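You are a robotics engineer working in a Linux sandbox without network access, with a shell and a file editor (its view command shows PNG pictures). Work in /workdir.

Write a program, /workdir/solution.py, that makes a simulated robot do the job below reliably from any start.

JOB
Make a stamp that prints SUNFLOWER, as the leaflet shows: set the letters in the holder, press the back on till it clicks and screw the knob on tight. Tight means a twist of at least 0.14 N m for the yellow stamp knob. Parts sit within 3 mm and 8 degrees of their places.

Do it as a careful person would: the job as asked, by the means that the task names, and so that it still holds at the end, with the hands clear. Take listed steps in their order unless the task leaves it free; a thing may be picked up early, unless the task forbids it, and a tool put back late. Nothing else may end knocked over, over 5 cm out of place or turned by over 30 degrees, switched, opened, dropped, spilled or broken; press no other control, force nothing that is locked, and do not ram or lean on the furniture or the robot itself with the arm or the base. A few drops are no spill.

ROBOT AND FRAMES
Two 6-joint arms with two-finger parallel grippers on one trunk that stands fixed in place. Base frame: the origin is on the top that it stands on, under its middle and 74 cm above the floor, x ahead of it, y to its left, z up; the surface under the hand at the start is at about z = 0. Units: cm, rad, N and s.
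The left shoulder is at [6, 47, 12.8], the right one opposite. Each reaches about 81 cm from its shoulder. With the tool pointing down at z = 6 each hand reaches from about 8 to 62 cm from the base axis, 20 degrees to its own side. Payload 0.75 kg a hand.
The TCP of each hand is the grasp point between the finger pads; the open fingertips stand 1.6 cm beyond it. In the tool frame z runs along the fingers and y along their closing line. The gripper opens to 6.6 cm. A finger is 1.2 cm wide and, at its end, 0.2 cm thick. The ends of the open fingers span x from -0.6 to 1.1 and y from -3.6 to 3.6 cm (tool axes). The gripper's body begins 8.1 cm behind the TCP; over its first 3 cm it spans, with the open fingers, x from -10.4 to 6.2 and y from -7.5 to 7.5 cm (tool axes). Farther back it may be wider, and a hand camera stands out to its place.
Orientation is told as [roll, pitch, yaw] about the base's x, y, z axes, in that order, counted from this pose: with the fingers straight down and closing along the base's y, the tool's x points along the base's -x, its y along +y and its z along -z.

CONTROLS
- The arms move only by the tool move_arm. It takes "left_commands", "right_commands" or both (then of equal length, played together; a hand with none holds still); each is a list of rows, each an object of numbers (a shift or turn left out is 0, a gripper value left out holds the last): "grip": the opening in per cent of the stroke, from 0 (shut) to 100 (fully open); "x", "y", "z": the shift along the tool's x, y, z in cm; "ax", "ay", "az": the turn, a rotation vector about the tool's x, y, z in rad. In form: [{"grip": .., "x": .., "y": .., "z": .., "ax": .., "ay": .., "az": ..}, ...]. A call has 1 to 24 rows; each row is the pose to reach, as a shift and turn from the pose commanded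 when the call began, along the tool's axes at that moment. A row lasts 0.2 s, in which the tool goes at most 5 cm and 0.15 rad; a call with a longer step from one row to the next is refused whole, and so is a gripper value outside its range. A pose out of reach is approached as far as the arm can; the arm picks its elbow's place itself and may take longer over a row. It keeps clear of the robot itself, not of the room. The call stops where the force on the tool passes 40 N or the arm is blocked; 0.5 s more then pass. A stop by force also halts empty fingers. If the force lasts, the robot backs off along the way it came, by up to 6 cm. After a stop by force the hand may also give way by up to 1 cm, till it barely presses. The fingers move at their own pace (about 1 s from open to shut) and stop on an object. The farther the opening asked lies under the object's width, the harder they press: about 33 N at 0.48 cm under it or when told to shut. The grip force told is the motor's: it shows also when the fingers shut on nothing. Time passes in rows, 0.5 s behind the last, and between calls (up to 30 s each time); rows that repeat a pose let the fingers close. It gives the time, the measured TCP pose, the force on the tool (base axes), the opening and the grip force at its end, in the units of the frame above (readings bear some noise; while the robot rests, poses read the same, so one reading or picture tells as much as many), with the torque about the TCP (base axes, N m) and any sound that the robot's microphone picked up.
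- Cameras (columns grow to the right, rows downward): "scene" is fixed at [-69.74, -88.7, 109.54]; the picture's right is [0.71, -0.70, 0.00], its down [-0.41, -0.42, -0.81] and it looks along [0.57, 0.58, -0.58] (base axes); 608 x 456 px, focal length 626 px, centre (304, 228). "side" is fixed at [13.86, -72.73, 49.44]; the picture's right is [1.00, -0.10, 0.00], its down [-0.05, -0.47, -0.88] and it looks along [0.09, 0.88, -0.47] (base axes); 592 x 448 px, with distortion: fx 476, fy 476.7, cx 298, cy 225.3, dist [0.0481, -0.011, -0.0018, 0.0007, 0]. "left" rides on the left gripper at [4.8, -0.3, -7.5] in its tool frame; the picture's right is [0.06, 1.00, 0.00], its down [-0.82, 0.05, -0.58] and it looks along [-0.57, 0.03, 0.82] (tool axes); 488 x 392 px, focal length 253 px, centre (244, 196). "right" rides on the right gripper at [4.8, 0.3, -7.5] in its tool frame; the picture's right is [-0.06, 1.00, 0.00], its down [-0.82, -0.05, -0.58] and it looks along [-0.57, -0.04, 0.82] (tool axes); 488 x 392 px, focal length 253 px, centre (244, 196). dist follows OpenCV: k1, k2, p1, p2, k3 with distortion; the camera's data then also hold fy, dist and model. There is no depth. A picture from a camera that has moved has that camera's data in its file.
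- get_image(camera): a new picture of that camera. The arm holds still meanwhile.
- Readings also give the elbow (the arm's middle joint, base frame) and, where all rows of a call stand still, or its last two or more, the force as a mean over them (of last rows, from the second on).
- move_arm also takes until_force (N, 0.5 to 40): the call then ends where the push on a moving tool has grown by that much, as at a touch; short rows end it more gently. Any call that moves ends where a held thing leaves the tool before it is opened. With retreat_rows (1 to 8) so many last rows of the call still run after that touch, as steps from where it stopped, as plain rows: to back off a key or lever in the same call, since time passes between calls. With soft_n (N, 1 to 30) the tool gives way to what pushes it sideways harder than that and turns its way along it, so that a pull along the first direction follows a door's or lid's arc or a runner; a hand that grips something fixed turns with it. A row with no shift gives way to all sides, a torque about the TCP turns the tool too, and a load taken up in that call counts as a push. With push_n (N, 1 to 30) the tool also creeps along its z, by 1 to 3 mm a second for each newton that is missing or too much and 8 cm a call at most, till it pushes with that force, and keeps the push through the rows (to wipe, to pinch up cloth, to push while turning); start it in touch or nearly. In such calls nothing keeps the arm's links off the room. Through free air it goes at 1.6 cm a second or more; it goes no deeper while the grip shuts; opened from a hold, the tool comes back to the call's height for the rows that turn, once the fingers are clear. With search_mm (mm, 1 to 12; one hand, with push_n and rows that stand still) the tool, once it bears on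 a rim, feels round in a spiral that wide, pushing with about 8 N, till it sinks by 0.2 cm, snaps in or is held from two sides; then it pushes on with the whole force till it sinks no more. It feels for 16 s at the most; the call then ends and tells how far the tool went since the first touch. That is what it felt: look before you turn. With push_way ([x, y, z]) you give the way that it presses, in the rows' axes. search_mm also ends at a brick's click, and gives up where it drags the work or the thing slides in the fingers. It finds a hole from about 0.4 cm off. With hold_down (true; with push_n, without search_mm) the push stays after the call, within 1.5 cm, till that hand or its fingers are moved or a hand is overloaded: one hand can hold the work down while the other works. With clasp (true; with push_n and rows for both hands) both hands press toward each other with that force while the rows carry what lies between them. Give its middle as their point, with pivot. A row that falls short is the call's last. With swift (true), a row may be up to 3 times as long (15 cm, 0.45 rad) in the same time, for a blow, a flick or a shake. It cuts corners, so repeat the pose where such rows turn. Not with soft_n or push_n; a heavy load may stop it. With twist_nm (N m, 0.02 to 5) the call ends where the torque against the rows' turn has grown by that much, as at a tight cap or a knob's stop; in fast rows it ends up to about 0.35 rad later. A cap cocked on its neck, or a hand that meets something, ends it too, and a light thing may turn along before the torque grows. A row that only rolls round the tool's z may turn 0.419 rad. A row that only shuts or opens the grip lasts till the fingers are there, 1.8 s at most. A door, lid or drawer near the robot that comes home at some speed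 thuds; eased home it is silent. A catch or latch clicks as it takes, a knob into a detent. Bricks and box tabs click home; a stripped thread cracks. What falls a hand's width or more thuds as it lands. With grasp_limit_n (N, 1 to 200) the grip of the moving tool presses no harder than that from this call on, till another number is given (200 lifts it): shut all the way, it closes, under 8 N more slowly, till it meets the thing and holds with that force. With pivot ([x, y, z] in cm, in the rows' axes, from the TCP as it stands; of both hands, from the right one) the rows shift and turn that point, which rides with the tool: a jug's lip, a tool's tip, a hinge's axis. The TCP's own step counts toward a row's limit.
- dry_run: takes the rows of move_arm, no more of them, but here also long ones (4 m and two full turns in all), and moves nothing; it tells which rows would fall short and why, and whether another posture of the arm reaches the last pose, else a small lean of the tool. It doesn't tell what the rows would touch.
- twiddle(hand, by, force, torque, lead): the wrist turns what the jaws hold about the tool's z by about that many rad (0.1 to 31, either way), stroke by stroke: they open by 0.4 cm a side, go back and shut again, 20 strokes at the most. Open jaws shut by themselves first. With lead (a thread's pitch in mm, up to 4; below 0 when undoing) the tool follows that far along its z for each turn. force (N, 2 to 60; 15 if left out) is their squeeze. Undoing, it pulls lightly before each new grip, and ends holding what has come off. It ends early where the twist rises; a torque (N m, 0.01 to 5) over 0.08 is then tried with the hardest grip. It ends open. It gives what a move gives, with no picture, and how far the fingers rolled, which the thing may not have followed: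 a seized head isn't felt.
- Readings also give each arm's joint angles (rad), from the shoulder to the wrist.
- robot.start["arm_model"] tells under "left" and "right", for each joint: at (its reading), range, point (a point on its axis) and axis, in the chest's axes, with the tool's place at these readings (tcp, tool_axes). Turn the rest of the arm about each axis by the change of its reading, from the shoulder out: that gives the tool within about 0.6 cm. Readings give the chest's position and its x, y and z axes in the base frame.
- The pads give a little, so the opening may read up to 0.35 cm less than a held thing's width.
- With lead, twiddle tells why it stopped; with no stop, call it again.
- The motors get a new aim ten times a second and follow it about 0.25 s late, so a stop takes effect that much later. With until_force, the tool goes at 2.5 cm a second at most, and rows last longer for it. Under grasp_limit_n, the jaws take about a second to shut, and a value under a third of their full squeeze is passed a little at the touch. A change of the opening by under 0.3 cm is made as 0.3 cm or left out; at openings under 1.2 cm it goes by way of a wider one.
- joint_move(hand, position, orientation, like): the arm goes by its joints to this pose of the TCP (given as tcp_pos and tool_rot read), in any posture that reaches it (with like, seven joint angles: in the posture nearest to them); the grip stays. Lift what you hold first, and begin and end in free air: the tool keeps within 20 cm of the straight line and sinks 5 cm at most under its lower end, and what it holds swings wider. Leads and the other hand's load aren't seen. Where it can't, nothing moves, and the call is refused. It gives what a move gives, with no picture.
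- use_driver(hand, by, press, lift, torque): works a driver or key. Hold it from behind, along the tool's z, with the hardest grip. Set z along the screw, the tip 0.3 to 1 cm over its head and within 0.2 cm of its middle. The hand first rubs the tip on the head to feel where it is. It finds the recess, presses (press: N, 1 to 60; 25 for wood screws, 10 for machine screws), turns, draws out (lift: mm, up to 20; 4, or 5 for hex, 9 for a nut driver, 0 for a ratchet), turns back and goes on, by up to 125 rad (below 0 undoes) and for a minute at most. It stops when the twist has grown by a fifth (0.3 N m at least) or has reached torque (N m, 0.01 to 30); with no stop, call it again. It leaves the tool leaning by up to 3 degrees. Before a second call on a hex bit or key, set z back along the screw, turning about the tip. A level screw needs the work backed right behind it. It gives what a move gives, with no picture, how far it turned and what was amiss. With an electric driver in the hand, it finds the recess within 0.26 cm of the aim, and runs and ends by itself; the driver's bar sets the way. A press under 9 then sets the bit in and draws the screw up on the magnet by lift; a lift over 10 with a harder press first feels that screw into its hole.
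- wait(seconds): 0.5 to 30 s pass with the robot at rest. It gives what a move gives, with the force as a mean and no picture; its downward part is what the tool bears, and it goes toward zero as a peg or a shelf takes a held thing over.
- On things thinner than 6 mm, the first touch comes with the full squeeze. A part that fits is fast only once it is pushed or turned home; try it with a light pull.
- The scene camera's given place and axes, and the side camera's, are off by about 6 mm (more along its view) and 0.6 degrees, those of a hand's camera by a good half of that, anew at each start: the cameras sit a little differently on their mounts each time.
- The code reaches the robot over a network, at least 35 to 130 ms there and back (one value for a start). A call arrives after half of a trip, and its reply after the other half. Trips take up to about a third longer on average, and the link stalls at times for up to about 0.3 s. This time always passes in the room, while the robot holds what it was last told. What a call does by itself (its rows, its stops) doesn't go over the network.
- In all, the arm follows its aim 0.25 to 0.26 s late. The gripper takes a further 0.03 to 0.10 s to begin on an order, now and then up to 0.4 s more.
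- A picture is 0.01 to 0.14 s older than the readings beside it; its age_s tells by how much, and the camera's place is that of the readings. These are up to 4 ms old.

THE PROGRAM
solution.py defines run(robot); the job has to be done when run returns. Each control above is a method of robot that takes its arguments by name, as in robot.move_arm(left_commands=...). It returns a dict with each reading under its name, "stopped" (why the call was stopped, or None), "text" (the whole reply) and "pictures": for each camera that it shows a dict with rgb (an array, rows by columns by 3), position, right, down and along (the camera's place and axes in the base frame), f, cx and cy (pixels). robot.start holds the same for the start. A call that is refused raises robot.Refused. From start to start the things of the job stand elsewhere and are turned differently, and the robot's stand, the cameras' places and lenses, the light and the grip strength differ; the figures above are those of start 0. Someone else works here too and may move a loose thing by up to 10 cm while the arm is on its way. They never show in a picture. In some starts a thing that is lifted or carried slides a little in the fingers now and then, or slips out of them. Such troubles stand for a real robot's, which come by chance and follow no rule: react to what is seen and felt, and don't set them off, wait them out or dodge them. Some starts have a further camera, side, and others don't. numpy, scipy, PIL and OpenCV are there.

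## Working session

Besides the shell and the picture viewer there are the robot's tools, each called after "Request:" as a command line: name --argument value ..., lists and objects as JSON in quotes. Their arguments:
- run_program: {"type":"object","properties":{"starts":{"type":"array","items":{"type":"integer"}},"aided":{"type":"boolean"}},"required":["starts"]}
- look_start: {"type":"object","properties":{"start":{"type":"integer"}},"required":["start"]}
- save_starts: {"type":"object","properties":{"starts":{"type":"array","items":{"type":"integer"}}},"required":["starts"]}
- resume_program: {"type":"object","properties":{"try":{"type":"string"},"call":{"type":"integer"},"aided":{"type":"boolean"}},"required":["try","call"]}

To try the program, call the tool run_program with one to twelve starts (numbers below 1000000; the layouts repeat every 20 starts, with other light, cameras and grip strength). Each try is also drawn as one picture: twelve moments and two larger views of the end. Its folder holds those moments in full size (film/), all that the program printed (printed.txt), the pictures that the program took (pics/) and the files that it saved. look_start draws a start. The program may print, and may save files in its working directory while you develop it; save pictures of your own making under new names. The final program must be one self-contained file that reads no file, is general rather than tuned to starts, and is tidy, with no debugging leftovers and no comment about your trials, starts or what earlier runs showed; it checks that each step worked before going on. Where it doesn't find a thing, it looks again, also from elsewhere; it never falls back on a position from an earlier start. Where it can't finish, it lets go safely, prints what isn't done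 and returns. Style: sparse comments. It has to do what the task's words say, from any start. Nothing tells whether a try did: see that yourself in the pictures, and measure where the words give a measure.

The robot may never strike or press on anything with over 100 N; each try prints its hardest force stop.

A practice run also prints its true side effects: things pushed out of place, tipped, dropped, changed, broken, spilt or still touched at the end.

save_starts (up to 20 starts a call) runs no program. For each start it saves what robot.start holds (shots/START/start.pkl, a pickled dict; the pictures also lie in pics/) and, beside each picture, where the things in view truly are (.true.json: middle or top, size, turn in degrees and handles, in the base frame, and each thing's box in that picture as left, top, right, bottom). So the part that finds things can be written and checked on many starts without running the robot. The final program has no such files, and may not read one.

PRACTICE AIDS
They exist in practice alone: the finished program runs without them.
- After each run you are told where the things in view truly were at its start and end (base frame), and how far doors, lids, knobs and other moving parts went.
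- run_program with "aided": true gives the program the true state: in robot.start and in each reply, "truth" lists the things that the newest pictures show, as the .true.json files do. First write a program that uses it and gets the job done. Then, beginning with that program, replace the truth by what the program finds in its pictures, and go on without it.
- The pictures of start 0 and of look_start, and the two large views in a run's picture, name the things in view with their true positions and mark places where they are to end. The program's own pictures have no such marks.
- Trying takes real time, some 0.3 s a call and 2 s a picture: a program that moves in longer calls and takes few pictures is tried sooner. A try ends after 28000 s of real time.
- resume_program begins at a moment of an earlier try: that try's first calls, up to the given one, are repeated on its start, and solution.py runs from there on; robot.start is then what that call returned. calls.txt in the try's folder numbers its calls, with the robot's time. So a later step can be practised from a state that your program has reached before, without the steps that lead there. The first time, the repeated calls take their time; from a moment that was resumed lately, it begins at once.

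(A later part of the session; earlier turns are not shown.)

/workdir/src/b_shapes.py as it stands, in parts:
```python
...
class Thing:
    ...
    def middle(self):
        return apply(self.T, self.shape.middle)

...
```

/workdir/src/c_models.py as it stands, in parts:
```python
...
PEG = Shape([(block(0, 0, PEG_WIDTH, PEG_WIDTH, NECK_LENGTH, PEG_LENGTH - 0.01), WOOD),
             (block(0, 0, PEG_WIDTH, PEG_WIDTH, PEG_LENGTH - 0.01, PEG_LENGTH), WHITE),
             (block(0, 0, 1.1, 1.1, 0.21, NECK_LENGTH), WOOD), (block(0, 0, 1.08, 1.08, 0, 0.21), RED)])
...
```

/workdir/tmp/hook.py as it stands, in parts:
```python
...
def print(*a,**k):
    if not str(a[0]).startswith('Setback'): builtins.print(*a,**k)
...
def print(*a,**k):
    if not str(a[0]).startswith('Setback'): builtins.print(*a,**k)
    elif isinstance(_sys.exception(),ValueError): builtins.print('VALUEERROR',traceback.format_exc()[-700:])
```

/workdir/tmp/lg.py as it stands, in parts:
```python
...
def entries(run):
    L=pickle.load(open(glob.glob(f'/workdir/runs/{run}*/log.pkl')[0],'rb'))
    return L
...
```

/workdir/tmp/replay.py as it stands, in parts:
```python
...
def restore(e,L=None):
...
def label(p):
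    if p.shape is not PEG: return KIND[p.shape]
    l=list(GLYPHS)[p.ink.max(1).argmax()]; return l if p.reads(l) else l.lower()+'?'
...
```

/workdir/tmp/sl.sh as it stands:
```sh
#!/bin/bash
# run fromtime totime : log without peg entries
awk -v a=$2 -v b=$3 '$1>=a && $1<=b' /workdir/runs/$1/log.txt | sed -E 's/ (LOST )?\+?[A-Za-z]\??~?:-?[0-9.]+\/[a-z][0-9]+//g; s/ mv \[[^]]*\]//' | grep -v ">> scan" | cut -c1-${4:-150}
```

Request:
run_program --starts '[101,103,105,107,109,111,112,118]' --aided true

```text
start 101: the program ran to its end; ended at 2610 s after 1074 calls; force stops 0; side effects: none; picture: runs/029_start101/film.png
truly, at the start (base frame, cm): letter o peg middle [43.8, 3.4, 3.1], turned -107.0 degrees; letter f peg middle [38.4, 35.7, 3.1], turned 5.0 degrees; letter s peg middle [44.9, -16.6, 3.1], turned 125.0 degrees; letter w peg middle [37.5, -19.5, 3.1], turned 110.0 degrees; letter e peg middle [29.0, 17.1, 3.1], turned 127.0 degrees; letter r peg middle [21.6, 24.3, 3.1], turned 16.0 degrees; letter n peg middle [23.7, -21.1, 3.1], turned 0.0 degrees; letter l peg middle [28.9, -12.5, 3.1], turned 105.0 degrees; letter u peg middle [22.5, -5.7, 3.1], turned 59.0 degrees; stamp back middle [39.8, 14.8, 2.7], turned 87.0 degrees; yellow stamp knob middle [42.6, -10.1, 2.7], turned -76.0 degrees; letter holder middle [29.0, 3.0, 4.1], turned -90.0 degrees; stamp board middle [36.5, 3.0, 1.4], turned -90.0 degrees; letter y peg middle [33.5, -18.5, 3.3], turned -90.0 degrees; letter a peg middle [33.5, 24.5, 3.3], turned -90.0 degrees; letter d peg middle [26.5, 29.0, 3.3], turned -90.0 degrees
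truly, at the end (base frame, cm): letter o peg middle [29.0, 1.2, 3.4], turned -90.0 degrees; letter f peg middle [29.0, 4.8, 3.4], turned -90.0 degrees; letter s peg middle [29.0, 10.0, 3.4], turned -89.0 degrees; letter w peg middle [29.0, -0.5, 3.4], turned -90.0 degrees; letter e peg middle [29.0, -2.2, 3.4], turned -91.0 degrees; letter r peg middle [29.0, -4.0, 3.4], turned -91.0 degrees; letter n peg middle [29.0, 6.5, 3.4], turned 90.0 degrees; letter l peg middle [29.0, 3.0, 3.4], turned -90.0 degrees; letter u peg middle [29.0, 8.2, 3.4], turned -90.0 degrees; stamp back middle [32.2, -52.6, 1.1], turned -1.0 degrees; yellow stamp knob middle [42.6, -10.1, 2.7], turned -76.0 degrees; letter d peg middle [26.5, 29.0, 3.3], turned -90.0 degrees; letter a peg middle [33.5, 24.5, 3.3], turned -90.0 degrees; letter y peg middle [33.5, -18.5, 3.3], turned -90.0 degrees
CUT
t2610 real2840 cpu463 looks339 ['32:DROP S', '275:DROP F', '435:DROP O', '561:DROP E', '674:DROP R', '738:DROP back', '772:DROP back', '1023:it was not found', '1267:it was not found', '1509:it was not found', '1738:it was not found', '2046:it was not found']

start 103: the program ran to its end; ended at 1071 s after 670 calls; force stops 0; side effects: none; picture: runs/029_start103/film.png
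truly, at the start (base frame, cm): letter o peg middle [34.5, 12.7, 3.1], turned -47.0 degrees; letter f peg middle [32.8, 30.0, 3.1], turned 125.0 degrees; letter s peg middle [37.7, -15.5, 3.1], turned 18.0 degrees; letter w peg middle [31.5, -24.6, 3.1], turned -37.0 degrees; letter e peg middle [16.0, 10.6, 3.1], turned -160.0 degrees; letter r peg middle [16.8, 2.4, 3.1], turned -24.0 degrees; letter n peg middle [17.1, -2.1, 3.1], turned 38.0 degrees; letter l peg middle [25.6, -31.7, 3.1], turned 98.0 degrees; letter u peg middle [12.9, -10.9, 0.8], turned 88.0 degrees; stamp back middle [36.9, 5.0, 2.0], turned -16.0 degrees; yellow stamp knob middle [32.0, -11.3, 2.7], turned -180.0 degrees; letter y peg middle [28.5, -23.5, 3.3], turned -90.0 degrees; letter a peg middle [28.5, 19.5, 3.3], turned -90.0 degrees; letter holder middle [24.0, -2.0, 4.1], turned -90.0 degrees; stamp board middle [31.5, -2.0, 1.4], turned -90.0 degrees; letter d peg middle [21.5, 24.0, 3.3], turned -90.0 degrees
truly, at the end (base frame, cm): letter o peg middle [24.0, -3.6, 3.4], turned -90.0 degrees; letter f peg middle [24.0, -0.1, 3.4], turned -90.0 degrees; letter s peg middle [24.0, 5.1, 3.4], turned 90.0 degrees; letter w peg middle [24.0, -5.4, 3.4], turned -90.0 degrees; letter e peg middle [24.0, -7.2, 3.4], turned -90.0 degrees; letter r peg middle [24.0, -8.9, 3.4], turned -90.0 degrees; letter n peg middle [24.0, 1.6, 3.4], turned 90.0 degrees; letter l peg middle [24.0, -1.9, 3.4], turned -90.0 degrees; letter u peg middle [24.0, 3.3, 3.4], turned -90.0 degrees; stamp back middle [24.0, -1.9, 6.6], turned -90.0 degrees; yellow stamp knob middle [24.0, -1.9, 8.5], turned -31.0 degrees; letter y peg middle [28.5, -23.5, 3.3], turned -90.0 degrees; letter d peg middle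 [21.5, 24.0, 3.3], turned -90.0 degrees; letter a peg middle [28.5, 19.5, 3.3], turned -90.0 degrees
t1070 real1463 cpu119 looks142 ['204:DROP N', '288:DROP F', '657:DROP R', '740:DROP back', '878:DROP knob', '899:DROP knob']

start 105: the program ran to its end; ended at 2573 s after 1103 calls; force stops 0; side effects: none; picture: runs/029_start105/film.png
truly, at the start (base frame, cm): letter o peg middle [30.7, 8.5, 3.1], turned 119.0 degrees; letter f peg middle [28.5, 29.0, 3.3], turned -90.0 degrees; letter s peg middle [28.9, -7.9, 3.1], turned 146.0 degrees; letter w peg middle [33.0, -30.0, 3.1], turned -59.0 degrees; letter e peg middle [11.2, 9.6, 0.8], turned 81.0 degrees; letter r peg middle [18.4, 1.8, 3.1], turned 35.0 degrees; letter n peg middle [13.5, -16.4, 0.8], turned -49.0 degrees; letter l peg middle [12.7, -5.8, 2.2], turned 38.0 degrees; letter u peg middle [16.1, -5.2, 3.1], turned -144.0 degrees; stamp back middle [36.5, 23.5, 2.0], turned 65.0 degrees; yellow stamp knob middle [42.9, -3.6, 2.7], turned -99.0 degrees; letter y peg middle [28.5, -18.5, 3.3], turned -90.0 degrees; letter holder middle [24.0, 3.0, 4.1], turned -90.0 degrees; stamp board middle [31.5, 3.0, 1.4], turned -90.0 degrees; letter a peg middle [28.5, 24.5, 3.3], turned -90.0 degrees; stamp leaflet middle [58.3, 3.0, 13.3], turned -90.0 degrees
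truly, at the end (base frame, cm): letter o peg middle [24.0, 1.3, 3.4], turned 90.0 degrees; letter f peg middle [24.0, 4.8, 3.4], turned -90.0 degrees; letter s peg middle [24.0, 10.0, 3.4], turned 90.0 degrees; letter w peg middle [24.0, -0.5, 3.4], turned -90.0 degrees; letter e peg middle [24.0, -2.2, 3.4], turned -90.0 degrees; letter r peg middle [24.0, -4.0, 3.4], turned -90.0 degrees; letter n peg middle [24.0, 6.5, 3.4], turned -90.0 degrees; letter l peg middle [24.0, 3.0, 3.4], turned -90.0 degrees; letter u peg middle [24.0, 8.2, 3.4], turned -90.0 degrees; stamp back middle [24.0, 3.0, 6.6], turned 90.0 degrees; yellow stamp knob middle [24.0, 3.0, 8.5], turned -52.0 degrees; letter d peg middle [21.5, 29.0, 3.3], turned -90.0 degrees; letter a peg middle [28.5, 24.5, 3.3], turned -90.0 degrees; letter y peg middle [28.5, -18.5, 3.3], turned -90.0 degrees
t2573 real2954 cpu416 looks356 ['25:stopped in row 8 (right hand', '151:DROP N', '342:DROP O', '353:from close by the peg reads ', '629:it was not found', '762:it was not found', '943:it was not found', '1132:it was not found', '1310:it was not found', '1500:it was not found', '1697:it was not found', '1890:it was not found']

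start 107: the program ran to its end; ended at 918 s after 547 calls; force stops 0; side effects: none; picture: runs/029_start107/film.png
truly, at the start (base frame, cm): letter o peg middle [45.1, 0.1, 3.1], turned -47.0 degrees; letter f peg middle [36.3, 36.4, 3.1], turned -106.0 degrees; letter s peg middle [34.1, 14.6, 3.1], turned -143.0 degrees; letter w peg middle [36.1, -28.8, 3.1], turned 115.0 degrees; letter e peg middle [26.0, -9.6, 3.1], turned -23.0 degrees; letter r peg middle [18.6, 2.5, 2.2], turned 179.0 degrees; letter n peg middle [24.0, -3.5, 3.1], turned 135.0 degrees; letter l peg middle [22.7, 0.6, 3.1], turned -87.0 degrees; letter u peg middle [21.7, -14.4, 3.1], turned 60.0 degrees; stamp back middle [43.7, 18.0, 2.0], turned 117.0 degrees; yellow stamp knob middle [45.9, -6.6, 2.7], turned -14.0 degrees; letter y peg middle [33.5, -18.5, 3.3], turned -90.0 degrees; letter a peg middle [33.5, 24.5, 3.3], turned -90.0 degrees; letter holder middle [29.0, 3.0, 4.1], turned -90.0 degrees; letter d peg middle [26.5, 29.0, 3.3], turned -90.0 degrees; stamp board middle [36.5, 3.0, 1.4], turned -90.0 degrees
truly, at the end (base frame, cm): letter o peg middle [29.0, 1.3, 3.4], turned 90.0 degrees; letter f peg middle [29.0, 4.8, 3.4], turned -90.0 degrees; letter s peg middle [29.0, 10.1, 3.4], turned 90.0 degrees; letter e peg middle [29.0, -2.2, 3.4], turned -90.0 degrees; letter r peg middle [29.0, -3.9, 3.4], turned -90.0 degrees; letter n peg middle [29.0, 6.6, 3.4], turned 90.0 degrees; letter l peg middle [29.0, 3.1, 3.4], turned -90.0 degrees; letter u peg middle [29.0, 8.3, 3.4], turned -90.0 degrees; stamp back middle [29.0, 3.1, 6.6], turned 90.0 degrees; yellow stamp knob middle [29.0, 3.1, 8.5], turned 150.0 degrees; letter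 d peg middle [26.5, 29.0, 3.3], turned -90.0 degrees; letter a peg middle [33.5, 24.5, 3.3], turned -90.0 degrees; letter y peg middle [33.5, -18.5, 3.3], turned -90.0 degrees
t917 real1312 cpu163 looks139 ['86:it has shifted in the finger', '310:DROP O', '524:DROP E', '637:DROP back', '649:stopped in row 5 (left hand)', '719:DROP knob']

start 109: the program ran to its end; ended at 934 s after 505 calls; force stops 0; side effects: none; picture: runs/029_start109/film.png
truly, at the start (base frame, cm): letter o peg middle [31.7, 19.5, 3.1], turned 94.0 degrees; letter f peg middle [31.9, 30.3, 3.1], turned 82.0 degrees; letter s peg middle [34.0, -21.1, 3.1], turned -115.0 degrees; letter w peg middle [28.6, -31.4, 3.1], turned 165.0 degrees; letter e peg middle [11.7, -15.3, 2.2], turned 2.0 degrees; letter r peg middle [12.6, -3.0, 2.2], turned 81.0 degrees; letter n peg middle [19.3, -3.6, 3.1], turned -177.0 degrees; letter l peg middle [25.4, -27.7, 3.1], turned 148.0 degrees; letter u peg middle [17.7, 4.5, 3.1], turned -9.0 degrees; stamp back middle [37.8, -0.5, 2.0], turned 149.0 degrees; yellow stamp knob middle [35.5, -9.8, 2.7], turned -98.0 degrees; letter y peg middle [28.5, -23.5, 3.3], turned -90.0 degrees; letter holder middle [24.0, -2.0, 4.1], turned -90.0 degrees; letter a peg middle [28.5, 19.5, 3.3], turned -90.0 degrees; stamp board middle [31.5, -2.0, 1.4], turned -90.0 degrees; letter d peg middle [21.5, 24.0, 3.3], turned -90.0 degrees
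truly, at the end (base frame, cm): letter o peg middle [24.0, -3.7, 3.4], turned 89.0 degrees; letter f peg middle [24.0, -0.2, 3.4], turned -90.0 degrees; letter s peg middle [24.0, 5.0, 3.4], turned -90.0 degrees; letter w peg middle [24.0, -5.5, 3.4], turned -90.0 degrees; letter e peg middle [24.0, -7.3, 3.4], turned -90.0 degrees; letter r peg middle [24.0, -9.0, 3.4], turned -90.0 degrees; letter n peg middle [24.0, 1.5, 3.4], turned 90.0 degrees; letter l peg middle [24.0, -2.0, 3.4], turned -91.0 degrees; letter u peg middle [24.0, 3.3, 3.4], turned -91.0 degrees; stamp back middle [24.0, -2.0, 6.6], turned 90.0 degrees; yellow stamp knob middle [24.0, -2.0, 8.5], turned 95.0 degrees; letter y peg middle [28.5, -23.5, 3.3], turned -90.0 degrees; letter d peg middle [21.5, 24.0, 3.3], turned -90.0 degrees; letter a peg middle [28.5, 19.5, 3.3], turned -90.0 degrees
t934 real1376 cpu244 looks137 ['72:DROP U', '202:DROP F', '419:DROP E', '497:DROP R', '673:DROP back', '749:DROP knob']

start 111: the program ran to its end; ended at 997 s after 593 calls; force stops 0; side effects: none; picture: runs/029_start111/film.png
truly, at the start (base frame, cm): letter o peg middle [47.0, 17.8, 3.1], turned -163.0 degrees; letter f peg middle [34.4, 37.0, 3.1], turned -172.0 degrees; letter s peg middle [37.6, 0.5, 3.1], turned -174.0 degrees; letter w peg middle [37.4, -29.8, 3.1], turned 112.0 degrees; letter e peg middle [30.7, 15.7, 3.1], turned -41.0 degrees; letter r peg middle [22.9, 25.7, 3.1], turned 47.0 degrees; letter n peg middle [19.2, -0.6, 2.2], turned -47.0 degrees; letter l peg middle [21.0, 9.6, 3.1], turned -166.0 degrees; letter u peg middle [28.9, -13.8, 3.1], turned -24.0 degrees; stamp back middle [37.5, 15.6, 2.0], turned 92.0 degrees; yellow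 stamp knob middle [45.6, 4.5, 2.7], turned 157.0 degrees; letter a peg middle [33.5, 24.5, 3.3], turned -90.0 degrees; letter holder middle [29.0, 3.0, 4.1], turned -90.0 degrees; letter y peg middle [33.5, -18.5, 3.3], turned -90.0 degrees; letter d peg middle [26.5, 29.0, 3.3], turned -90.0 degrees; stamp board middle [36.5, 3.0, 1.4], turned -90.0 degrees
truly, at the end (base frame, cm): letter o peg middle [29.0, 1.2, 3.4], turned 90.0 degrees; letter f peg middle [29.0, 4.7, 3.4], turned -90.0 degrees; letter s peg middle [29.0, 10.0, 3.4], turned 90.0 degrees; letter w peg middle [29.0, -0.5, 3.4], turned -90.0 degrees; letter r peg middle [29.0, -4.0, 3.4], turned -91.0 degrees; letter n peg middle [29.0, 6.5, 3.4], turned -90.0 degrees; letter l peg middle [29.0, 3.0, 3.4], turned -90.0 degrees; letter u peg middle [29.0, 8.2, 3.4], turned -90.0 degrees; stamp back middle [29.0, 3.0, 6.6], turned -90.0 degrees; yellow stamp knob middle [29.0, 3.0, 8.5], turned -51.0 degrees; letter d peg middle [26.5, 29.0, 3.3], turned -90.0 degrees; letter a peg middle [33.5, 24.5, 3.3], turned -90.0 degrees; letter y peg middle [33.5, -18.5, 3.3], turned -90.0 degrees
t998 real1353 cpu167 looks148 ['252:DROP N', '314:DROP F', '379:DROP L', '442:DROP O', '680:DROP back', '710:DROP back', '780:DROP knob', '802:DROP knob']

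start 112: the program ran to its end; ended at 1132 s after 686 calls; force stops 0; side effects: none; picture: runs/029_start112/film.png
truly, at the start (base frame, cm): letter o peg middle [45.5, 13.9, 3.1], turned 107.0 degrees; letter f peg middle [37.8, 38.0, 3.1], turned -137.0 degrees; letter s peg middle [46.8, -17.2, 3.1], turned 78.0 degrees; letter w peg middle [36.2, -28.2, 3.1], turned -117.0 degrees; letter e peg middle [25.2, -2.2, 3.1], turned -180.0 degrees; letter r peg middle [22.5, 5.7, 3.1], turned -158.0 degrees; letter n peg middle [24.3, 16.6, 3.1], turned 10.0 degrees; letter l peg middle [19.1, -1.8, 2.2], turned 15.0 degrees; letter u peg middle [29.4, -15.8, 3.1], turned 34.0 degrees; stamp back middle [39.5, 7.0, 2.8], turned -90.0 degrees; yellow stamp knob middle [43.3, -9.1, 2.7], turned 67.0 degrees; letter y peg middle [33.5, -18.5, 3.3], turned -90.0 degrees; letter a peg middle [33.5, 24.5, 3.3], turned -90.0 degrees; letter holder middle [29.0, 3.0, 4.1], turned -90.0 degrees; stamp board middle [36.5, 3.0, 1.4], turned -90.0 degrees; letter d peg middle [26.5, 29.0, 3.3], turned -90.0 degrees
truly, at the end (base frame, cm): letter o peg middle [29.0, 1.3, 3.4], turned -90.0 degrees; letter f peg middle [29.0, 4.8, 3.4], turned -90.0 degrees; letter s peg middle [29.0, 10.0, 3.4], turned -90.0 degrees; letter w peg middle [29.0, -0.5, 3.4], turned -91.0 degrees; letter e peg middle [29.0, -2.2, 3.4], turned -90.0 degrees; letter r peg middle [29.0, -4.0, 3.4], turned -90.0 degrees; letter n peg middle [29.1, 6.5, 3.4], turned -90.0 degrees; letter l peg middle [29.0, 3.0, 3.4], turned -90.0 degrees; letter u peg middle [29.1, 8.3, 3.4], turned -90.0 degrees; stamp back middle [29.0, 3.0, 6.6], turned -90.0 degrees; yellow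 stamp knob middle [29.0, 3.0, 8.5], turned -4.0 degrees; letter d peg middle [26.5, 29.0, 3.3], turned -90.0 degrees; letter a peg middle [33.5, 24.5, 3.3], turned -90.0 degrees; letter y peg middle [33.5, -18.5, 3.3], turned -90.0 degrees
t1132 real1505 cpu165 looks184 ['31:DROP S', '243:DROP U', '437:DROP O', '604:DROP E', '733:DROP R', '871:DROP back', '940:DROP knob']

start 118: the program ran to its end; ended at 917 s after 554 calls; force stops 0; side effects: none; picture: runs/029_start118/film.png
truly, at the start (base frame, cm): letter o peg middle [35.3, 12.4, 3.1], turned 4.0 degrees; letter f peg middle [35.8, 37.0, 3.1], turned -84.0 degrees; letter s peg middle [33.7, -1.3, 3.1], turned 116.0 degrees; letter w peg middle [37.5, -20.6, 3.1], turned -8.0 degrees; letter e peg middle [27.1, 16.2, 3.1], turned 21.0 degrees; letter r peg middle [23.5, 21.3, 3.1], turned -4.0 degrees; letter n peg middle [20.7, -15.6, 3.1], turned 116.0 degrees; letter l peg middle [16.7, -14.8, 2.2], turned -154.0 degrees; letter u peg middle [24.2, 1.4, 3.1], turned -123.0 degrees; stamp back middle [45.8, 20.4, 2.0], turned 87.0 degrees; yellow stamp knob middle [41.9, -1.9, 2.7], turned -42.0 degrees; letter a peg middle [33.5, 24.5, 3.3], turned -90.0 degrees; letter y peg middle [33.5, -18.5, 3.3], turned -90.0 degrees; letter d peg middle [26.5, 29.0, 3.3], turned -90.0 degrees; letter holder middle [29.0, 3.0, 4.1], turned -90.0 degrees; stamp board middle [36.5, 3.0, 1.4], turned -90.0 degrees
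truly, at the end (base frame, cm): letter o peg middle [29.0, 1.3, 3.4], turned -90.0 degrees; letter f peg middle [29.0, 4.8, 3.4], turned -90.0 degrees; letter s peg middle [29.0, 10.1, 3.4], turned 90.0 degrees; letter w peg middle [29.0, -0.4, 3.4], turned -91.0 degrees; letter e peg middle [29.0, -2.2, 3.4], turned -90.0 degrees; letter r peg middle [29.0, -4.0, 3.4], turned -90.0 degrees; letter n peg middle [29.0, 6.5, 3.4], turned 90.0 degrees; letter l peg middle [29.0, 3.1, 3.4], turned -90.0 degrees; letter u peg middle [29.0, 8.3, 3.4], turned -90.0 degrees; stamp back middle [29.0, 3.1, 6.6], turned 90.0 degrees; yellow stamp knob middle [29.0, 3.1, 8.5], turned -135.0 degrees; letter d peg middle [26.5, 29.0, 3.3], turned -90.0 degrees; letter a peg middle [33.5, 24.5, 3.3], turned -90.0 degrees; letter y peg middle [33.5, -18.5, 3.3], turned -90.0 degrees
t917 real1251 cpu129 looks146 ['85:DROP U', '350:DROP W', '423:DROP E', '599:DROP back', '673:DROP knob']
```

```bash
cd /workdir; bash tmp/sl.sh 029_start101 730 800 200; echo; head -22 runs/029_start105/log.txt | cut -c1-260; echo; bash tmp/sl.sh 029_start107 630 675 260
```

```text
 730.2 c436 look 123 l 0.9s 0.89/479 h54 knob:0.87/1 back~*:0.86/0
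 730.2 c436    picked 2.5 [0.3, -0.0, 0.5, -0.7, 1.5, 0.4]
 733.4 c438 look 124 l 0.6s 0.96/433 h0 back~*:0.88/1
 736.1 c440 look 125 l 0.7s 0.94/433 h0 back~*:0.92/1
 738.1 c441 DROP back [-7.46, 0.02, 6.87]
 738.1 c441 SETBACK DROP back ['settle', 'follow', 'order', 'order']
 743.5 c446 look 126 l 4.8s 0.89/552 h32 +back~:0.00/1
 743.5 c446 >> press_back
 743.5 c446 PLAN back [-7.49, 0.06, 6.77] up1.00 right pitch -14.99 cost 0 final 0.0s
 758.6 c450 look 127 r 0.6s 0.88/463 h0 back~:0.92/1
 761.2 c452 look 128 r 0.6s 0.86/395 h0 back~:0.94/2
 766.0 c457 look 129 r 0.5s 0.89/366 h0 back~*:0.82/1
 766.0 c457    picked 2.5 [0.8, 0.0, 0.1, -0.9, 4.5, -2.0]
 767.8 c459 look 130 r 0.5s 0.89/361 h0 back~*:0.87/1
 770.3 c461 look 131 r 0.5s 0.85/354 h0 back~*:0.80/1
 770.3 c461    lower [0.7, -0.5, 15.0, 2.4, -0.8, 5.1] [0.3, 0.4, 0.5]
 770.3 c461    before [0.7, -0.5, 15.0, 2.4, -0.8, 5.1] [0.3, 0.4, 0.5]
 772.5 c462 DROP back [-7.43, -0.0, 6.96]
 772.5 c462 SETBACK DROP back ['line', 'follow', 'order', 'order']
 785.4 c468 look 132 l 3.6s 0.93/586 h98
 785.4 c468 >> press_back
 791.0 c470 look 133 l 0.8s 0.94/848 h102 knob:1.00/1
 795.7 c472 look 134 l 0.9s 0.93/769 h61 knob:1.00/1

   0.0 c0 look 0 l 3.9s 0.78/681 h4 mv [-1.0, 4.3, -3.2] +a?:0.00/a3 +f?:0.00/f3 +S:0.00/s1 +o?:0.00/o1 +back~:0.00/0
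   0.0 c0 look 1 r 0.8s 0.80/557 h0 mv [-4.1, 2.4, -0.4] S:0.98/s1 o?:0.64/o1 +y?:0.00/y1 +w?:0.00/w1
   0.0 c0 >> set_letter 0
   0.0 c0 PLAN S [-2.58, -10.88, 3.04] up1.00 right pitch -29.99 cost 0.0 final 0.0s
  17.0 c6 look 2 r 1.8s 0.89/525 h86 mv [0.9, 0.0, -0.3] S:0.99/s1 O:0.94/o1 back~:1.00/0 +r?:0.00/r1 +n?:0.00/n1
  20.8 c8 look 3 r 0.7s 0.90/471 h77 mv [-0.3, 0.2, 0.1] S:0.99/s1 O:0.86/o1 r?:0.81/r1 n?:0.98/n1 +l?:0.00/e11
  24.7 c10    !! stopped in row 8 (right hand): the held thing left the tool; the commanded pose is now the measured one
  24.7 c10 SETBACK stopped in row 8 (right hand): the held thing left the tool; the commanded pose is now the measured one ['line', 'follow', 'order', 'order']
  28.0 c14 look 4 r 3.2s 0.91/673 h149 mv [0.6, -0.3, -0.2] back~:0.89/0 r?:0.92/r1 n?:1.00/n1 y?:0.83/e4 +S:0.00/s1 +u?:0.00/u1
  28.0 c14 >> set_letter 0
  28.0 c14 PLAN S [-2.48, -10.77, 3.04] up1.00 right pitch -30.01 cost 0.0 final 0.0s
  33.8 c17 look 5 r 1.4s 0.91/533 h81 mv [-0.2, 0.1, 0.3] a?:0.86/a3 O:0.92/o1 back~:1.00/0 r?:0.86/r1 N:0.95/n1 s?:0.64/e4 S:0.96/s1
  37.5 c19 look 6 r 1.2s 0.90/478 h80 mv [-0.3, 0.0, -0.0] O:0.83/o1 r?:0.78/r1 N:0.90/n1 s?:0.89/e4 S:0.99/s1
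  41.9 c22 look 7 r 4.7s 0.90/539 h140 mv [0.2, -0.1, -0.2] a?:0.82/a3 f?:0.89/f3 O:0.88/o1 back~:0.89/0 N:0.97/n1 S*:0.98/s1 u?:0.68/u1 +u?:0.00/l3
  41.9 c22    picked 1.38 [-0.3, 0.0, -0.4, 1.6, 5.0, -0.8]
  50.2 c24 look 8 r 1.1s 0.92/413 h67 mv [-0.1, -1.0, -0.8] O:0.99/o1 back~:0.98/0 S*:0.97/s0
  53.1 c26 look 9 r 0.8s 0.88/379 h87 mv [-0.1, 0.1, 0.1] O:0.92/o1 back~:0.98/0 s?:0.73/e4 S*:0.95/s0
  53.1 c26    lower [-1.5, 0.3, 45.3, 4.5, 7.7, 5.1] [-0.5, -0.4, 0.3]
  55.8 c28 look 10 r 0.7s 0.89/351 h104 mv [0.0, -0.0, 0.1] O:0.94/o1 back~:1.00/0 n?:0.87/e4 S*:0.95/s0
  55.8 c28    lower [-0.2, 0.1, 25.9, -0.5, -3.7, 6.0] [0.5, 0.2, 0.9]
  55.8 c28    before [-0.2, 0.1, 25.9, -0.5, -3.7, 6.0] [0.5, 0.2, 0.9]
  60.7 c30    felt [0.6, 0.2, 8.8, 2.2, -4.3, 2.9] [-0.1, -0.2, 0.6]

 631.0 c375 look 106 l 0.6s 0.92/443 h0 back~*:0.88/1
 631.0 c375    lower [0.4, 0.2, 13.4, 1.5, -1.8, -0.4] [0.9, -0.7, 1.3]
 631.0 c375    before [0.4, 0.2, 13.4, 1.5, -1.8, -0.4] [0.9, -0.7, 1.3]
 637.0 c380 DROP back [-7.45, 0.0, 5.89]
 637.0 c380 SETBACK DROP back ['line', 'follow', 'order', 'order']
 639.7 c383 look 107 l 1.0s 0.90/422 h0 back~*:0.86/1
 639.7 c383 >> put_down
 649.3 c385    !! stopped in row 5 (left hand): the held thing left the tool; the commanded pose is now the measured one
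 649.3 c385 SETBACK stopped in row 5 (left hand): the held thing left the tool; the commanded pose is now the measured one ['swing', 'follow', 'order', 'order']
 654.1 c390 look 108 l 2.8s 0.78/382 h38 +back~:0.00/1
 654.1 c390 >> press_back
 654.1 c390 PLAN back [-13.28, -0.78, 2.1] up1.00 left pitch -0.37 cost 0 final 0.0s
 659.5 c393 look 109 l 1.7s 0.91/478 h77 back~:0.79/0
 663.9 c395 look 110 l 1.1s 0.90/226 h110 back~:0.53/0
 669.9 c400 look 111 l 1.7s 0.89/271 h69 back~*:0.86/1
 669.9 c400    picked 2.48 [0.3, 0.0, -0.6, 0.1, -6.3, -3.2]
 673.4 c402 look 112 l 0.6s 0.89/413 h0 back~*:0.86/1
```

```bash
cd /workdir; awk '$1>=335 && $1<=380' runs/029_start105/log.txt | cut -c1-220; grep -n "set_letter\|SETBACK" runs/029_start105/log.txt | awk '$2>380' | cut -c1-90 | head -40
```

```text
 335.1 c180 look 55 l 0.8s 0.75/341 h60 mv [0.2, 0.3, -0.0] F:1.00/f1 O:0.94/o1 back~:0.75/0 S:1.00/s1 U:0.95/u1 L:0.70/l2 knob:0.73/5 N:1.00/n1
 339.8 c184 look 56 l 0.7s 0.87/462 h73 mv [0.0, -0.6, -0.1] F:1.00/f1 O*:0.89/o1 R:0.74/r4 U:1.00/u1 L:0.95/l1 N:0.99/n1
 339.8 c184    picked 1.38 [0.6, 0.0, 0.4, 1.4, -1.3, -1.6]
 342.5 c185 DROP O [-7.62, -1.67, 7.86]
 342.5 c185 SETBACK DROP O ['swing', 'follow', 'order', 'order']
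 346.4 c189 look 57 l 0.6s 0.85/626 h158 mv [-0.2, -0.1, 0.2] F:0.97/f1 Y:0.93/y1 W:0.81/w1 R:0.88/r0 U:1.00/u1 L:0.97/l1 N:1.00/n1 +O:0.00/o1
 346.4 c189 >> set_letter 5
 346.4 c189 PLAN O [-1.9, 2.23, 1.63] up0.00 left pitch 30.0 cost 0.25 ('stop', [0.6, -7.7, 0.9], np.float64(1.0)) 0.9s
 352.9 c192 look 58 l 0.7s 0.86/514 h261 mv [0.2, 0.2, 0.1] F:1.00/f1 S:1.00/s1 U:1.00/u1 L:0.98/l1 N:1.00/n1 o?:1.00/o1
 352.9 c192 SETBACK from close by the peg reads otherwise ['fetch', 'g', 'pick', 'recheck']
 352.9 c192 >> set_letter 5
 352.9 c192 >> inspect o?
 360.7 c195 look 59 l 2.6s 0.88/537 h125 mv [0.4, 0.5, 0.0] F:0.90/f1 back~:0.88/0 R:0.98/r0 y?:0.86/e4 S:1.00/s1 U:1.00/u1 L:1.00/l1 N:1.00/n1 O:0.90/o1
 360.7 c195 PLAN O [-1.9, 2.22, 1.63] up-0.00 left pitch 30.03 cost 0.25 ('stop', [8.5, 6.0, 0.9], np.float64(1.0)) 1.0s
 372.1 c199 look 60 l 0.8s 0.86/499 h280 mv [-0.3, -0.5, -0.2] F:0.99/f1 S:1.00/s1 U:0.99/u1 L:0.96/l1 N:1.00/n1 O:1.00/o1
 375.5 c201 look 61 l 0.4s 0.84/297 h94 mv [-0.0, 0.0, 0.3] S:0.96/s1 U:1.00/u1 O:0.99/o1
 379.3 c204 look 62 l 0.7s 0.86/460 h251 mv [0.2, 0.1, -0.5] F:0.99/f1 S:0.99/s1 U:0.99/u1 L:0.99/l1 N:0.98/n1 O*:1.00/o1
 379.3 c204    picked 1.38 [-0.7, 0.1, 0.4, 2.6, -17.2, -4.1]
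 379.3 c204 >> put_down
144: 425.2 c236 >> set_letter 6
158: 469.5 c264 >> set_letter 7
205: 628.8 c310 SETBACK it was not found ['g', 'set_letter', 'fetch', 'find']
206: 628.8 c310 >> set_letter 7
260: 761.8 c360 SETBACK it was not found ['g', 'set_letter', 'fetch', 'find']
261: 761.8 c360 >> set_letter 7
325: 942.6 c424 SETBACK it was not found ['g', 'set_letter', 'fetch', 'find']
326: 942.6 c424 >> set_letter 8
340: 983.2 c449 >> set_letter 7
393:1132.2 c501 SETBACK it was not found ['g', 'set_letter', 'fetch', 'find']
394:1132.2 c501 >> set_letter 7
451:1309.9 c566 SETBACK it was not found ['g', 'set_letter', 'fetch', 'find']
452:1309.9 c566 >> set_letter 7
515:1500.0 c637 SETBACK it was not found ['g', 'set_letter', 'fetch', 'find']
516:1500.0 c637 >> set_letter 7
582:1696.9 c704 SETBACK it was not found ['g', 'set_letter', 'fetch', 'find']
583:1696.9 c704 >> set_letter 7
646:1889.8 c771 SETBACK it was not found ['g', 'set_letter', 'fetch', 'find']
647:1889.8 c771 >> set_letter 7
707:2047.5 c831 SETBACK it was not found ['g', 'set_letter', 'fetch', 'find']
708:2047.5 c831 >> set_letter 7
729:2136.9 c859 SETBACK it is not where it was seen ['fetch', 'g', 'pick', 'recheck']
730:2139.4 c860 >> set_letter 7
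734:2162.4 c868 SETBACK the fingers did not get round it ['set_letter', 'fetch', 'g', 'pic
735:2164.9 c869 >> set_letter 7
776:2283.1 c940 SETBACK DROP back ['line', 'follow', 'order', 'order']
801:2333.9 c974 SETBACK it is not where it was seen ['fetch', 'g', 'pick', 'recheck']
```

```bash
cd /workdir; sed -n '459,470p' runs/029_start101/texts.txt | cut -c1-330; sed -n '378,391p' runs/029_start107/texts.txt | cut -c1-330; sed -n '8,14p' runs/029_start105/texts.txt | cut -c1-330; sed -n 158,175p runs/029_start105/log.txt | cut -c1-200; sed -n 708,745p runs/029_start105/log.txt | cut -c1-200
```

```text
459 get_image  {'camera': 'right'} taken
460 move_arm right {'right_commands': 7} [29.2, 2.31, 8.87] [0.3, 0.4, 0.5] [-0.04, 0.02, 0.03] 2.5 time: 770.3
461 get_image  {'camera': 'right'} taken
462 move_arm right {'right_commands': 3} [29.22, 2.37, 8.81] [-0.7, -2.7, -0.4] [0.05, -0.09, 0.02] 3.39 time: 772.5
463 move_arm right {'right_commands': 1, 'grasp_limit_n': 200} [29.23, 2.39, 8.8] [-0.9, 0.4, 3.3] [-0.1, 0.06, 0.0] 0.43 time: 773.7
464 move_arm right {'right_commands': 6} [29.29, 2.36, 12.17] [0.8, 0.2, -3.3] [0.07, -0.01, 0.0] 0.43 time: 775.5
465 joint_move right {'hand': 'right'} [29.34, 2.29, 12.19] [0.5, -0.2, -1.8] [0.07, -0.08, 0.01] 0.43 time: 776.2
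466 move_arm right {'right_commands': 22} [33.63, -52.02, 25.84] [3.0, 0.0, 1.3] [0.02, -0.07, -0.01] 0.43 time: 781.2
467 move_arm left {'left_commands': 18} [28.68, 4.57, 13.15] [-2.8, 3.7, -1.3] [0.1, 0.02, 0.0] 6.59 time: 785.4
468 get_image  {'camera': 'left'} taken
469 move_arm left {'left_commands': 7} [25.98, 10.86, 13.86] [1.8, -3.3, -0.3] [-0.07, 0.0, -0.04] 6.59 time: 791.0
470 get_image  {'camera': 'left'} taken
378 move_arm left {'left_commands': 1} [29.28, 2.81, 8.54] [1.1, -1.1, -0.8] [0.08, 0.08, -0.01] 2.48 time: 634.6
379 move_arm left {'left_commands': 1} [29.28, 2.73, 8.55] [2.0, -2.1, -0.3] [0.07, 0.08, 0.03] 2.48 time: 635.4
380 move_arm left {'left_commands': 5} [29.27, 2.72, 7.62] [1.4, -0.2, 1.4] [0.08, 0.03, 0.01] 3.39 time: 637.0
381 move_arm left {'left_commands': 1, 'grasp_limit_n': 200} [29.27, 2.74, 7.58] [-0.5, -0.9, 4.6] [0.05, 0.0, 0.01] 2.48 time: 638.1
382 move_arm left {'left_commands': 5} [29.25, 2.76, 9.36] [-0.5, 0.3, -2.5] [-0.07, -0.02, 0.02] 2.48 time: 639.7
383 get_image  {'camera': 'left'} taken
384 joint_move left {'hand': 'left'} [29.25, 2.79, 9.68] [-1.5, 2.1, -1.6] [-0.11, -0.05, -0.01] 2.48 time: 647.0
385 move_arm left {'left_commands': 5} [23.76, 1.81, 9.65] [0.6, -0.8, 0.4] [0.07, 0.01, 0.01] 0.0 time: 649.3 | stopped in row 5 (left hand): the held thing left the tool; the commanded pose is now the measured one
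386 move_arm left {'left_commands': 1, 'grasp_limit_n': 200} [23.76, 1.82, 9.64] [0.5, -1.7, 0.1] [0.06, 0.0, -0.01] 0.0 time: 650.1
387 move_arm left {'left_commands': 5} [23.79, 1.63, 12.91] [-0.8, 0.0, -1.8] [-0.1, -0.04, 0.02] 0.0 time: 651.7
388 joint_move left {'hand': 'left'} [23.78, 1.66, 13.04] [-0.4, -0.4, -1.7] [-0.03, -0.03, 0.02] 0.0 time: 652.5
389 move_arm left {'left_commands': 5} [22.68, 1.12, 12.77] [-2.3, 3.8, -2.1] [-0.12, -0.02, -0.02] 6.61 time: 654.1
390 get_image  {'camera': 'left'} taken
391 joint_move left {'hand': 'left'} [22.69, 1.18, 13.0] [-1.2, 2.6, -1.5] [-0.09, -0.02, -0.01] 6.61 time: 657.9
8 get_image  {'camera': 'right'} taken
9 move_arm right {'right_commands': 1, 'grasp_limit_n': 200} [29.12, -8.22, 5.33] [0.9, -0.7, 3.0] [-0.06, -0.01, 0.04] 1.38 time: 22.5
10 move_arm right {'right_commands': 8} [29.22, -8.18, 12.25] [0.2, 0.1, -2.2] [0.11, -0.04, -0.06] 0.0 time: 24.7 | stopped in row 8 (right hand): the held thing left the tool; the commanded pose is now the measured one
11 move_arm right {'right_commands': 1, 'grasp_limit_n': 200} [29.22, -8.21, 12.27] [-1.8, -1.9, -1.3] [0.05, -0.05, -0.06] 0.0 time: 25.4
12 joint_move right {'hand': 'right'} [29.19, -8.28, 12.45] [-1.4, -1.9, -1.7] [0.07, -0.06, -0.03] 0.0 time: 26.2
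13 move_arm right {'right_commands': 6} [31.4, -7.79, 13.35] [-0.7, 0.4, -2.0] [-0.04, 0.03, 0.05] 6.59 time: 28.0
14 get_image  {'camera': 'right'} taken
 469.5 c264 >> set_letter 7
 469.5 c264 >> scan 8
 478.6 c267 look 80 l 0.5s 0.93/620 h0 mv [-0.1, -0.8, 0.3] A:0.98/a2 back~:0.99/0 y?:0.70/e2 D:1.00/d2
 478.6 c267 >> scan 8
 481.4 c269 look 81 l 1.3s 0.90/548 h35 mv [0.1, 0.1, -0.2] A:1.00/a2 back~:0.98/0 D:0.99/d2
 481.4 c269 >> scan 8
 481.4 c269 >> scan 8
 481.4 c269 >> scan 8
 481.4 c269 >> scan 8
 481.4 c269 >> scan 8
 487.1 c271 look 82 l 0.9s 0.89/178 h5 mv [-0.0, 0.5, -0.1] R:0.96/r1
 487.1 c271 >> scan 8
 487.1 c271 >> scan 8
 491.0 c273 look 83 l 1.4s 0.90/406 h97 mv [0.4, 0.4, 0.1] Y:0.97/y1 W:1.00/w1 R:1.00/r1
 491.0 c273 >> scan 8
 491.0 c273 >> scan 8
 491.0 c273 >> scan 8
 491.0 c273 >> scan 8
2047.5 c831 >> set_letter 7
2047.5 c831 >> scan 8
2047.5 c831 >> scan 8
2052.4 c833 look 288 r 2.3s 0.98/377 h50 mv [0.2, -0.4, 1.2] R:1.00/r1 y?:0.72/e7 LOST l?:0.32/e25
2052.4 c833 >> scan 8
2063.8 c836 look 289 l 0.9s 0.87/769 h76 mv [-0.4, -0.5, 0.0] A:0.97/a1 F:1.00/f1 back~:0.98/0 Y:0.87/y1 W:1.00/w1 R:1.00/r1 y?:0.84/e8 S:0.96/s1 U:0.96/u1 L:1.00/l1 D:1.00/d1 O:1.00/o1
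2063.8 c836 >> scan 8
2068.6 c838 look 290 l 1.0s 0.94/467 h89 mv [0.4, 0.3, -0.7] F:1.00/f1 back~:0.96/0 y?:0.92/e9 S:1.00/s1 U:1.00/u1 L:1.00/l1 N:1.00/n1 O:1.00/o1
2068.6 c838 >> scan 8
2068.6 c838 >> scan 8
2083.4 c842 look 291 r 1.0s 0.00/0 h0 mv [0.0, 0.0, 0.0] 
2083.4 c842 >> scan 8
2087.7 c844 look 292 r 0.9s 0.00/0 h0 mv [0.0, 0.0, 0.0] 
2087.7 c844 >> scan 8
2087.7 c844 >> scan 8
2105.6 c849 look 293 l 0.1s 0.98/87 h0 mv [0.4, -0.0, -1.4] 
2105.6 c849 >> scan 8
2125.4 c854 look 294 r 3.9s 1.00/97 h0 mv [-0.6, 0.9, 0.4] y?:0.66/e9 +e?~:0.00/e20
2125.4 c854 PLAN e? [-19.31, 5.53, 2.2] up-0.12 right pitch -37.9 cost 0.5 ('stop', [5.8, 1.3, 1.6], np.float64(0.0)) 1.2s
2133.5 c857 look 295 r 0.8s 0.00/0 h0 mv [0.0, 0.0, 0.0] 
2136.9 c859 look 296 r 0.4s 1.00/83 h0 mv [-0.1, -1.1, -1.9] y?:0.69/e13 e?~:0.82/e4
2136.9 c859 SETBACK it is not where it was seen ['fetch', 'g', 'pick', 'recheck']
2139.4 c860 >> set_letter 7
2139.4 c860 PLAN e? [-20.0, 6.52, 1.04] up0.02 left pitch -30.95 cost 0.25 ('stop', [-1.7, -4.6, 1.6], np.float64(0.0)) 1.2s
2158.9 c866 look 297 l 0.7s 0.00/0 h0 mv [0.0, 0.0, 0.0] 
2162.4 c868 look 298 l 0.3s 1.00/93 h0 mv [-0.2, -0.1, -0.6] e?~:0.73/e2 LOST y?:0.24/e13
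2162.4 c868 SETBACK the fingers did not get round it ['set_letter', 'fetch', 'g', 'pick']
2164.9 c869 >> set_letter 7
2164.9 c869 >> scan 8
2167.5 c871 look 299 l 1.7s 0.87/178 h34 mv [-0.4, 0.4, 2.1] F:0.97/f1 W:1.00/w1 R:0.95/r1 S:1.00/s1 U:1.00/u1 L:1.00/l1 N:1.00/n1 O:1.00/o1 +e?:0.00/e1
2167.5 c871 >> inspect e?
2172.2 c873 look 300 l 1.5s 1.00/35 h0 mv [0.3, -0.7, 0.6] e?:0.98/e1
2172.2 c873 PLAN e? [-20.28, 6.59, 0.75] up0.00 left pitch -30.03 cost 0.25 ('stop', [1.6, -12.0, 1.6], np.float64(0.0)) 1.0s
2177.4 c876 look 301 l 0.8s 0.00/0 h0 mv [0.0, 0.0, 0.0] 
2181.0 c878 look 302 l 0.4s 1.00/90 h0 mv [-0.1, 0.4, 0.2] e?:0.71/e1
2184.9 c881 look 303 l 0.7s 0.00/0 h0 mv [0.0, 0.0, 0.0] 
2184.9 c881    picked 1.38 [0.1, -0.0, 0.9, 0.0, 1.7, 0.0]
2184.9 c881 >> put_down
```

```bash
cd /workdir; cat tmp/cr.py; grep -o "look [0-9]* [lr]\|[a-zA-Z]?\?~\?:[0-9.]*/e[0-9]*" runs/029_start105/log.txt | awk '/^look/{l=$2$3;next}{printf "%s:%s ", l,$0}' | cut -c1-2500
```

```text
# RUN:want:idx : crop round the truth, raw and with the logged overlay
from rb import *
ims=[]
for spec in sys.argv[1:]:
    run,want,i=spec.split(':'); e=entries(run)[int(i)]; v=mkview(e); sc=things(e); c=truthof(e,want); uv=v.project(c)[0]
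    im=np.pad(overlay(v,sc,[t for t in sc[2:] if norm(t.middle()-c)<3],3),((200,200),(200,200),(0,0))); x,y=(uv*3).astype(int).clip(0,[1464,1176])+200
    im=im[y-150:y+150,x-160:x+160][::-1,::-1].copy(); cv2.putText(im,spec[4:],(5,15),0,.5,(0,0,255),1); ims.append(im)
grid(ims,5)
3r:l?:0.00/e11 4r:y?:0.83/e4 5r:s?:0.64/e4 6r:s?:0.89/e4 9r:s?:0.73/e4 10r:n?:0.87/e4 11r:n?:0.86/e4 12r:y?:0.71/e2 17l:y?:0.76/e2 18l:y?:0.70/e4 19l:y?:0.81/e4 20r:y?:0.69/e4 35r:y?:0.64/e7 36r:y?:0.70/e8 37r:y?:0.76/e5 38r:y?:0.79/e5 50r:y?:0.71/e5 51r:y?:0.73/e5 52r:y?:0.74/e4 53r:y?:0.81/e4 59l:y?:0.86/e4 76r:y?:0.78/e5 77r:y?:0.83/e5 78r:y?:0.69/e8 79r:y?:0.85/e7 80l:y?:0.70/e2 84r:y?:0.72/e0 86l:y?:0.79/e0 88r:y?:0.81/e1 89r:y?:0.70/e4 91l:y?:0.81/e4 93r:y?:0.92/e4 96r:y?:0.80/e4 101r:y?:0.66/e3 102r:y?:0.76/e3 104r:y?:0.87/e2 110l:y?:0.81/e1 113r:y?:0.75/e1 119l:y?:0.96/e2 124r:y?:0.58/e2 130r:y?:0.79/e3 138r:y?:0.72/e3 140r:y?:0.81/e3 141r:y?:0.74/e4 142r:y?:0.77/e3 143r:y?:0.88/e3 144r:y?:0.79/e3 148l:y?:0.77/e3 151l:y?:0.93/e3 154l:y?:0.79/e3 155r:y?:0.75/e3 157r:y?:0.74/e11 157r:f?~:0.00/e25 160l:y?:0.62/e11 160l:s?~:0.90/e25 163l:y?:0.69/e3 163l:s?:0.35/e25 164l:y?:0.87/e3 166l:y?:0.79/e3 169l:y?:0.85/e2 174l:y?:0.77/e2 180l:y?:0.75/e2 183r:y?:0.88/e2 184l:y?:0.92/e2 186r:y?:0.71/e2 188r:y?:0.80/e2 189l:y?:1.00/e2 197l:y?:0.87/e3 205r:y?:0.89/e2 205r:l?~:0.00/e31 210r:y?:0.84/e1 210r:l?:0.24/e31 211r:y?:0.78/e1 215l:y?:0.83/e2 216l:y?:0.70/e2 222l:y?:0.86/e1 231l:y?:0.86/e2 240l:y?:0.94/e2 249l:y?:0.68/e2 261l:y?:0.76/e1 267l:y?:0.71/e1 272r:y?:0.79/e1 273l:y?:0.90/e1 283r:y?:0.69/e8 284r:y?:0.66/e8 284r:l?~:0.00/e37 285r:y?:0.62/e8 285r:l?~:0.67/e25 286r:l?~:0.36/e25 287r:y?:0.70/e7 287r:l?~:0.75/e25 288r:y?:0.72/e7 288r:l?:0.32/e25 289l:y?:0.84/e8 290l:y?:0.92/e9 294r:y?:0.66/e9 294r:e?~:0.00/e20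 296r:y?:0.69/e13 296r:e?~:0.82/e4 298l:e?~:0.73/e2 298l:y?:0.24/e13 299l:e?:0.00/e1 300l:e?:0.98/e1 302l:e?:0.71/e1 306l:e?:1.00/e1 307r:e?:0.99/e1 308r:e?:0.99/e1 312r:E:0.96/e1 313l:E:0.93/e1 314l:E:0.94/e1 319l:E:0.99/e0 
```

```bash
cd /workdir; python tmp/cr.py 029_start105:E:3 029_start105:E:4 029_start105:E:12 029_start105:E:84 029_start105:E:86 029_start105:E:119 029_start105:E:157 029_start105:E:294 029_start105:E:299 029_start105:E:300; cat > tmp/x1.py <<'EOF'
from replay import *
np.set_printoptions(precision=2,suppress=True,linewidth=200)
L=entries('029_start105')
for i in (4,5,12,13,85,87,120,158,295):
    w,a=restore(L[i])
    for p in w.parts:
        if p.shape is PEG and norm(p.middle()[:2]-(-20.3,6.6))<2: print(i,label(p),p.middle(),p.T[:3,2],p.resting,round(p.nearest),p.inspections,p.ink.max(1).round(0))
EOF
python tmp/x1.py
```

```text
4 l? [-19.71   7.48   0.75] [ 0.98 -0.18  0.  ] True 35 0 [-2. -2. -3. -3. -1. -2. -4. -4. -3. -4. -2. -1.]
5 y? [-20.7    6.73   0.71] [ 1.   -0.07 -0.  ] True 35 0 [-0. -1. -1. -2. -0. -1. -2. -1. -1. -2. -1.  0.]
12 n? [-20.13   6.19   0.88] [ 0.99 -0.16  0.03] True 20 0 [4. 2. 5. 3. 2. 3. 3. 2. 4. 4. 4. 4.]
13 y? [-20.21   6.46   0.9 ] [ 0.98 -0.18  0.03] True 20 0 [6. 2. 6. 2. 2. 5. 3. 3. 4. 4. 5. 6.]
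85 y? [-20.26   6.59   0.8 ] [ 0.99  0.01 -0.15] True 19 0 [-14. -13. -11. -16. -15. -16. -12. -22. -17. -19. -13.  14.]
87 y? [-20.26   6.59   0.8 ] [ 0.99  0.01 -0.15] True 19 0 [-10. -12.  -7. -14. -15. -15.  -7. -19. -13. -15. -12.  17.]
120 y? [-20.52   6.64   0.73] [ 0.99 -0.11 -0.09] True 19 0 [ -6. -16. -13. -16. -18. -14. -19. -19. -15. -23. -11.  19.]
158 y? [-21.38   6.75   0.82] [ 0.99 -0.13 -0.09] True 18 0 [  0. -11. -10. -10. -15.  -7. -21. -14. -10. -22.  -2.  24.]
158 f? [-18.63   5.91   2.46] [-0.97  0.18 -0.13] False 16 1 [1. 0. 0. 3. 2. 0. 0. 1. 0. 1. 0. 0.]
295 y? [-21.14   6.67   0.62] [ 0.98 -0.17  0.06] True 18 0 [ -9. -21. -30. -21. -26. -15. -45. -25. -25. -42. -12.  17.]
295 e? [-19.31   5.53   2.2 ] [-0.97  0.22 -0.12] False 19 0 [ 5.  2.  2.  2.  3.  2. -2. 14.  5. -0.  6. -0.]
```

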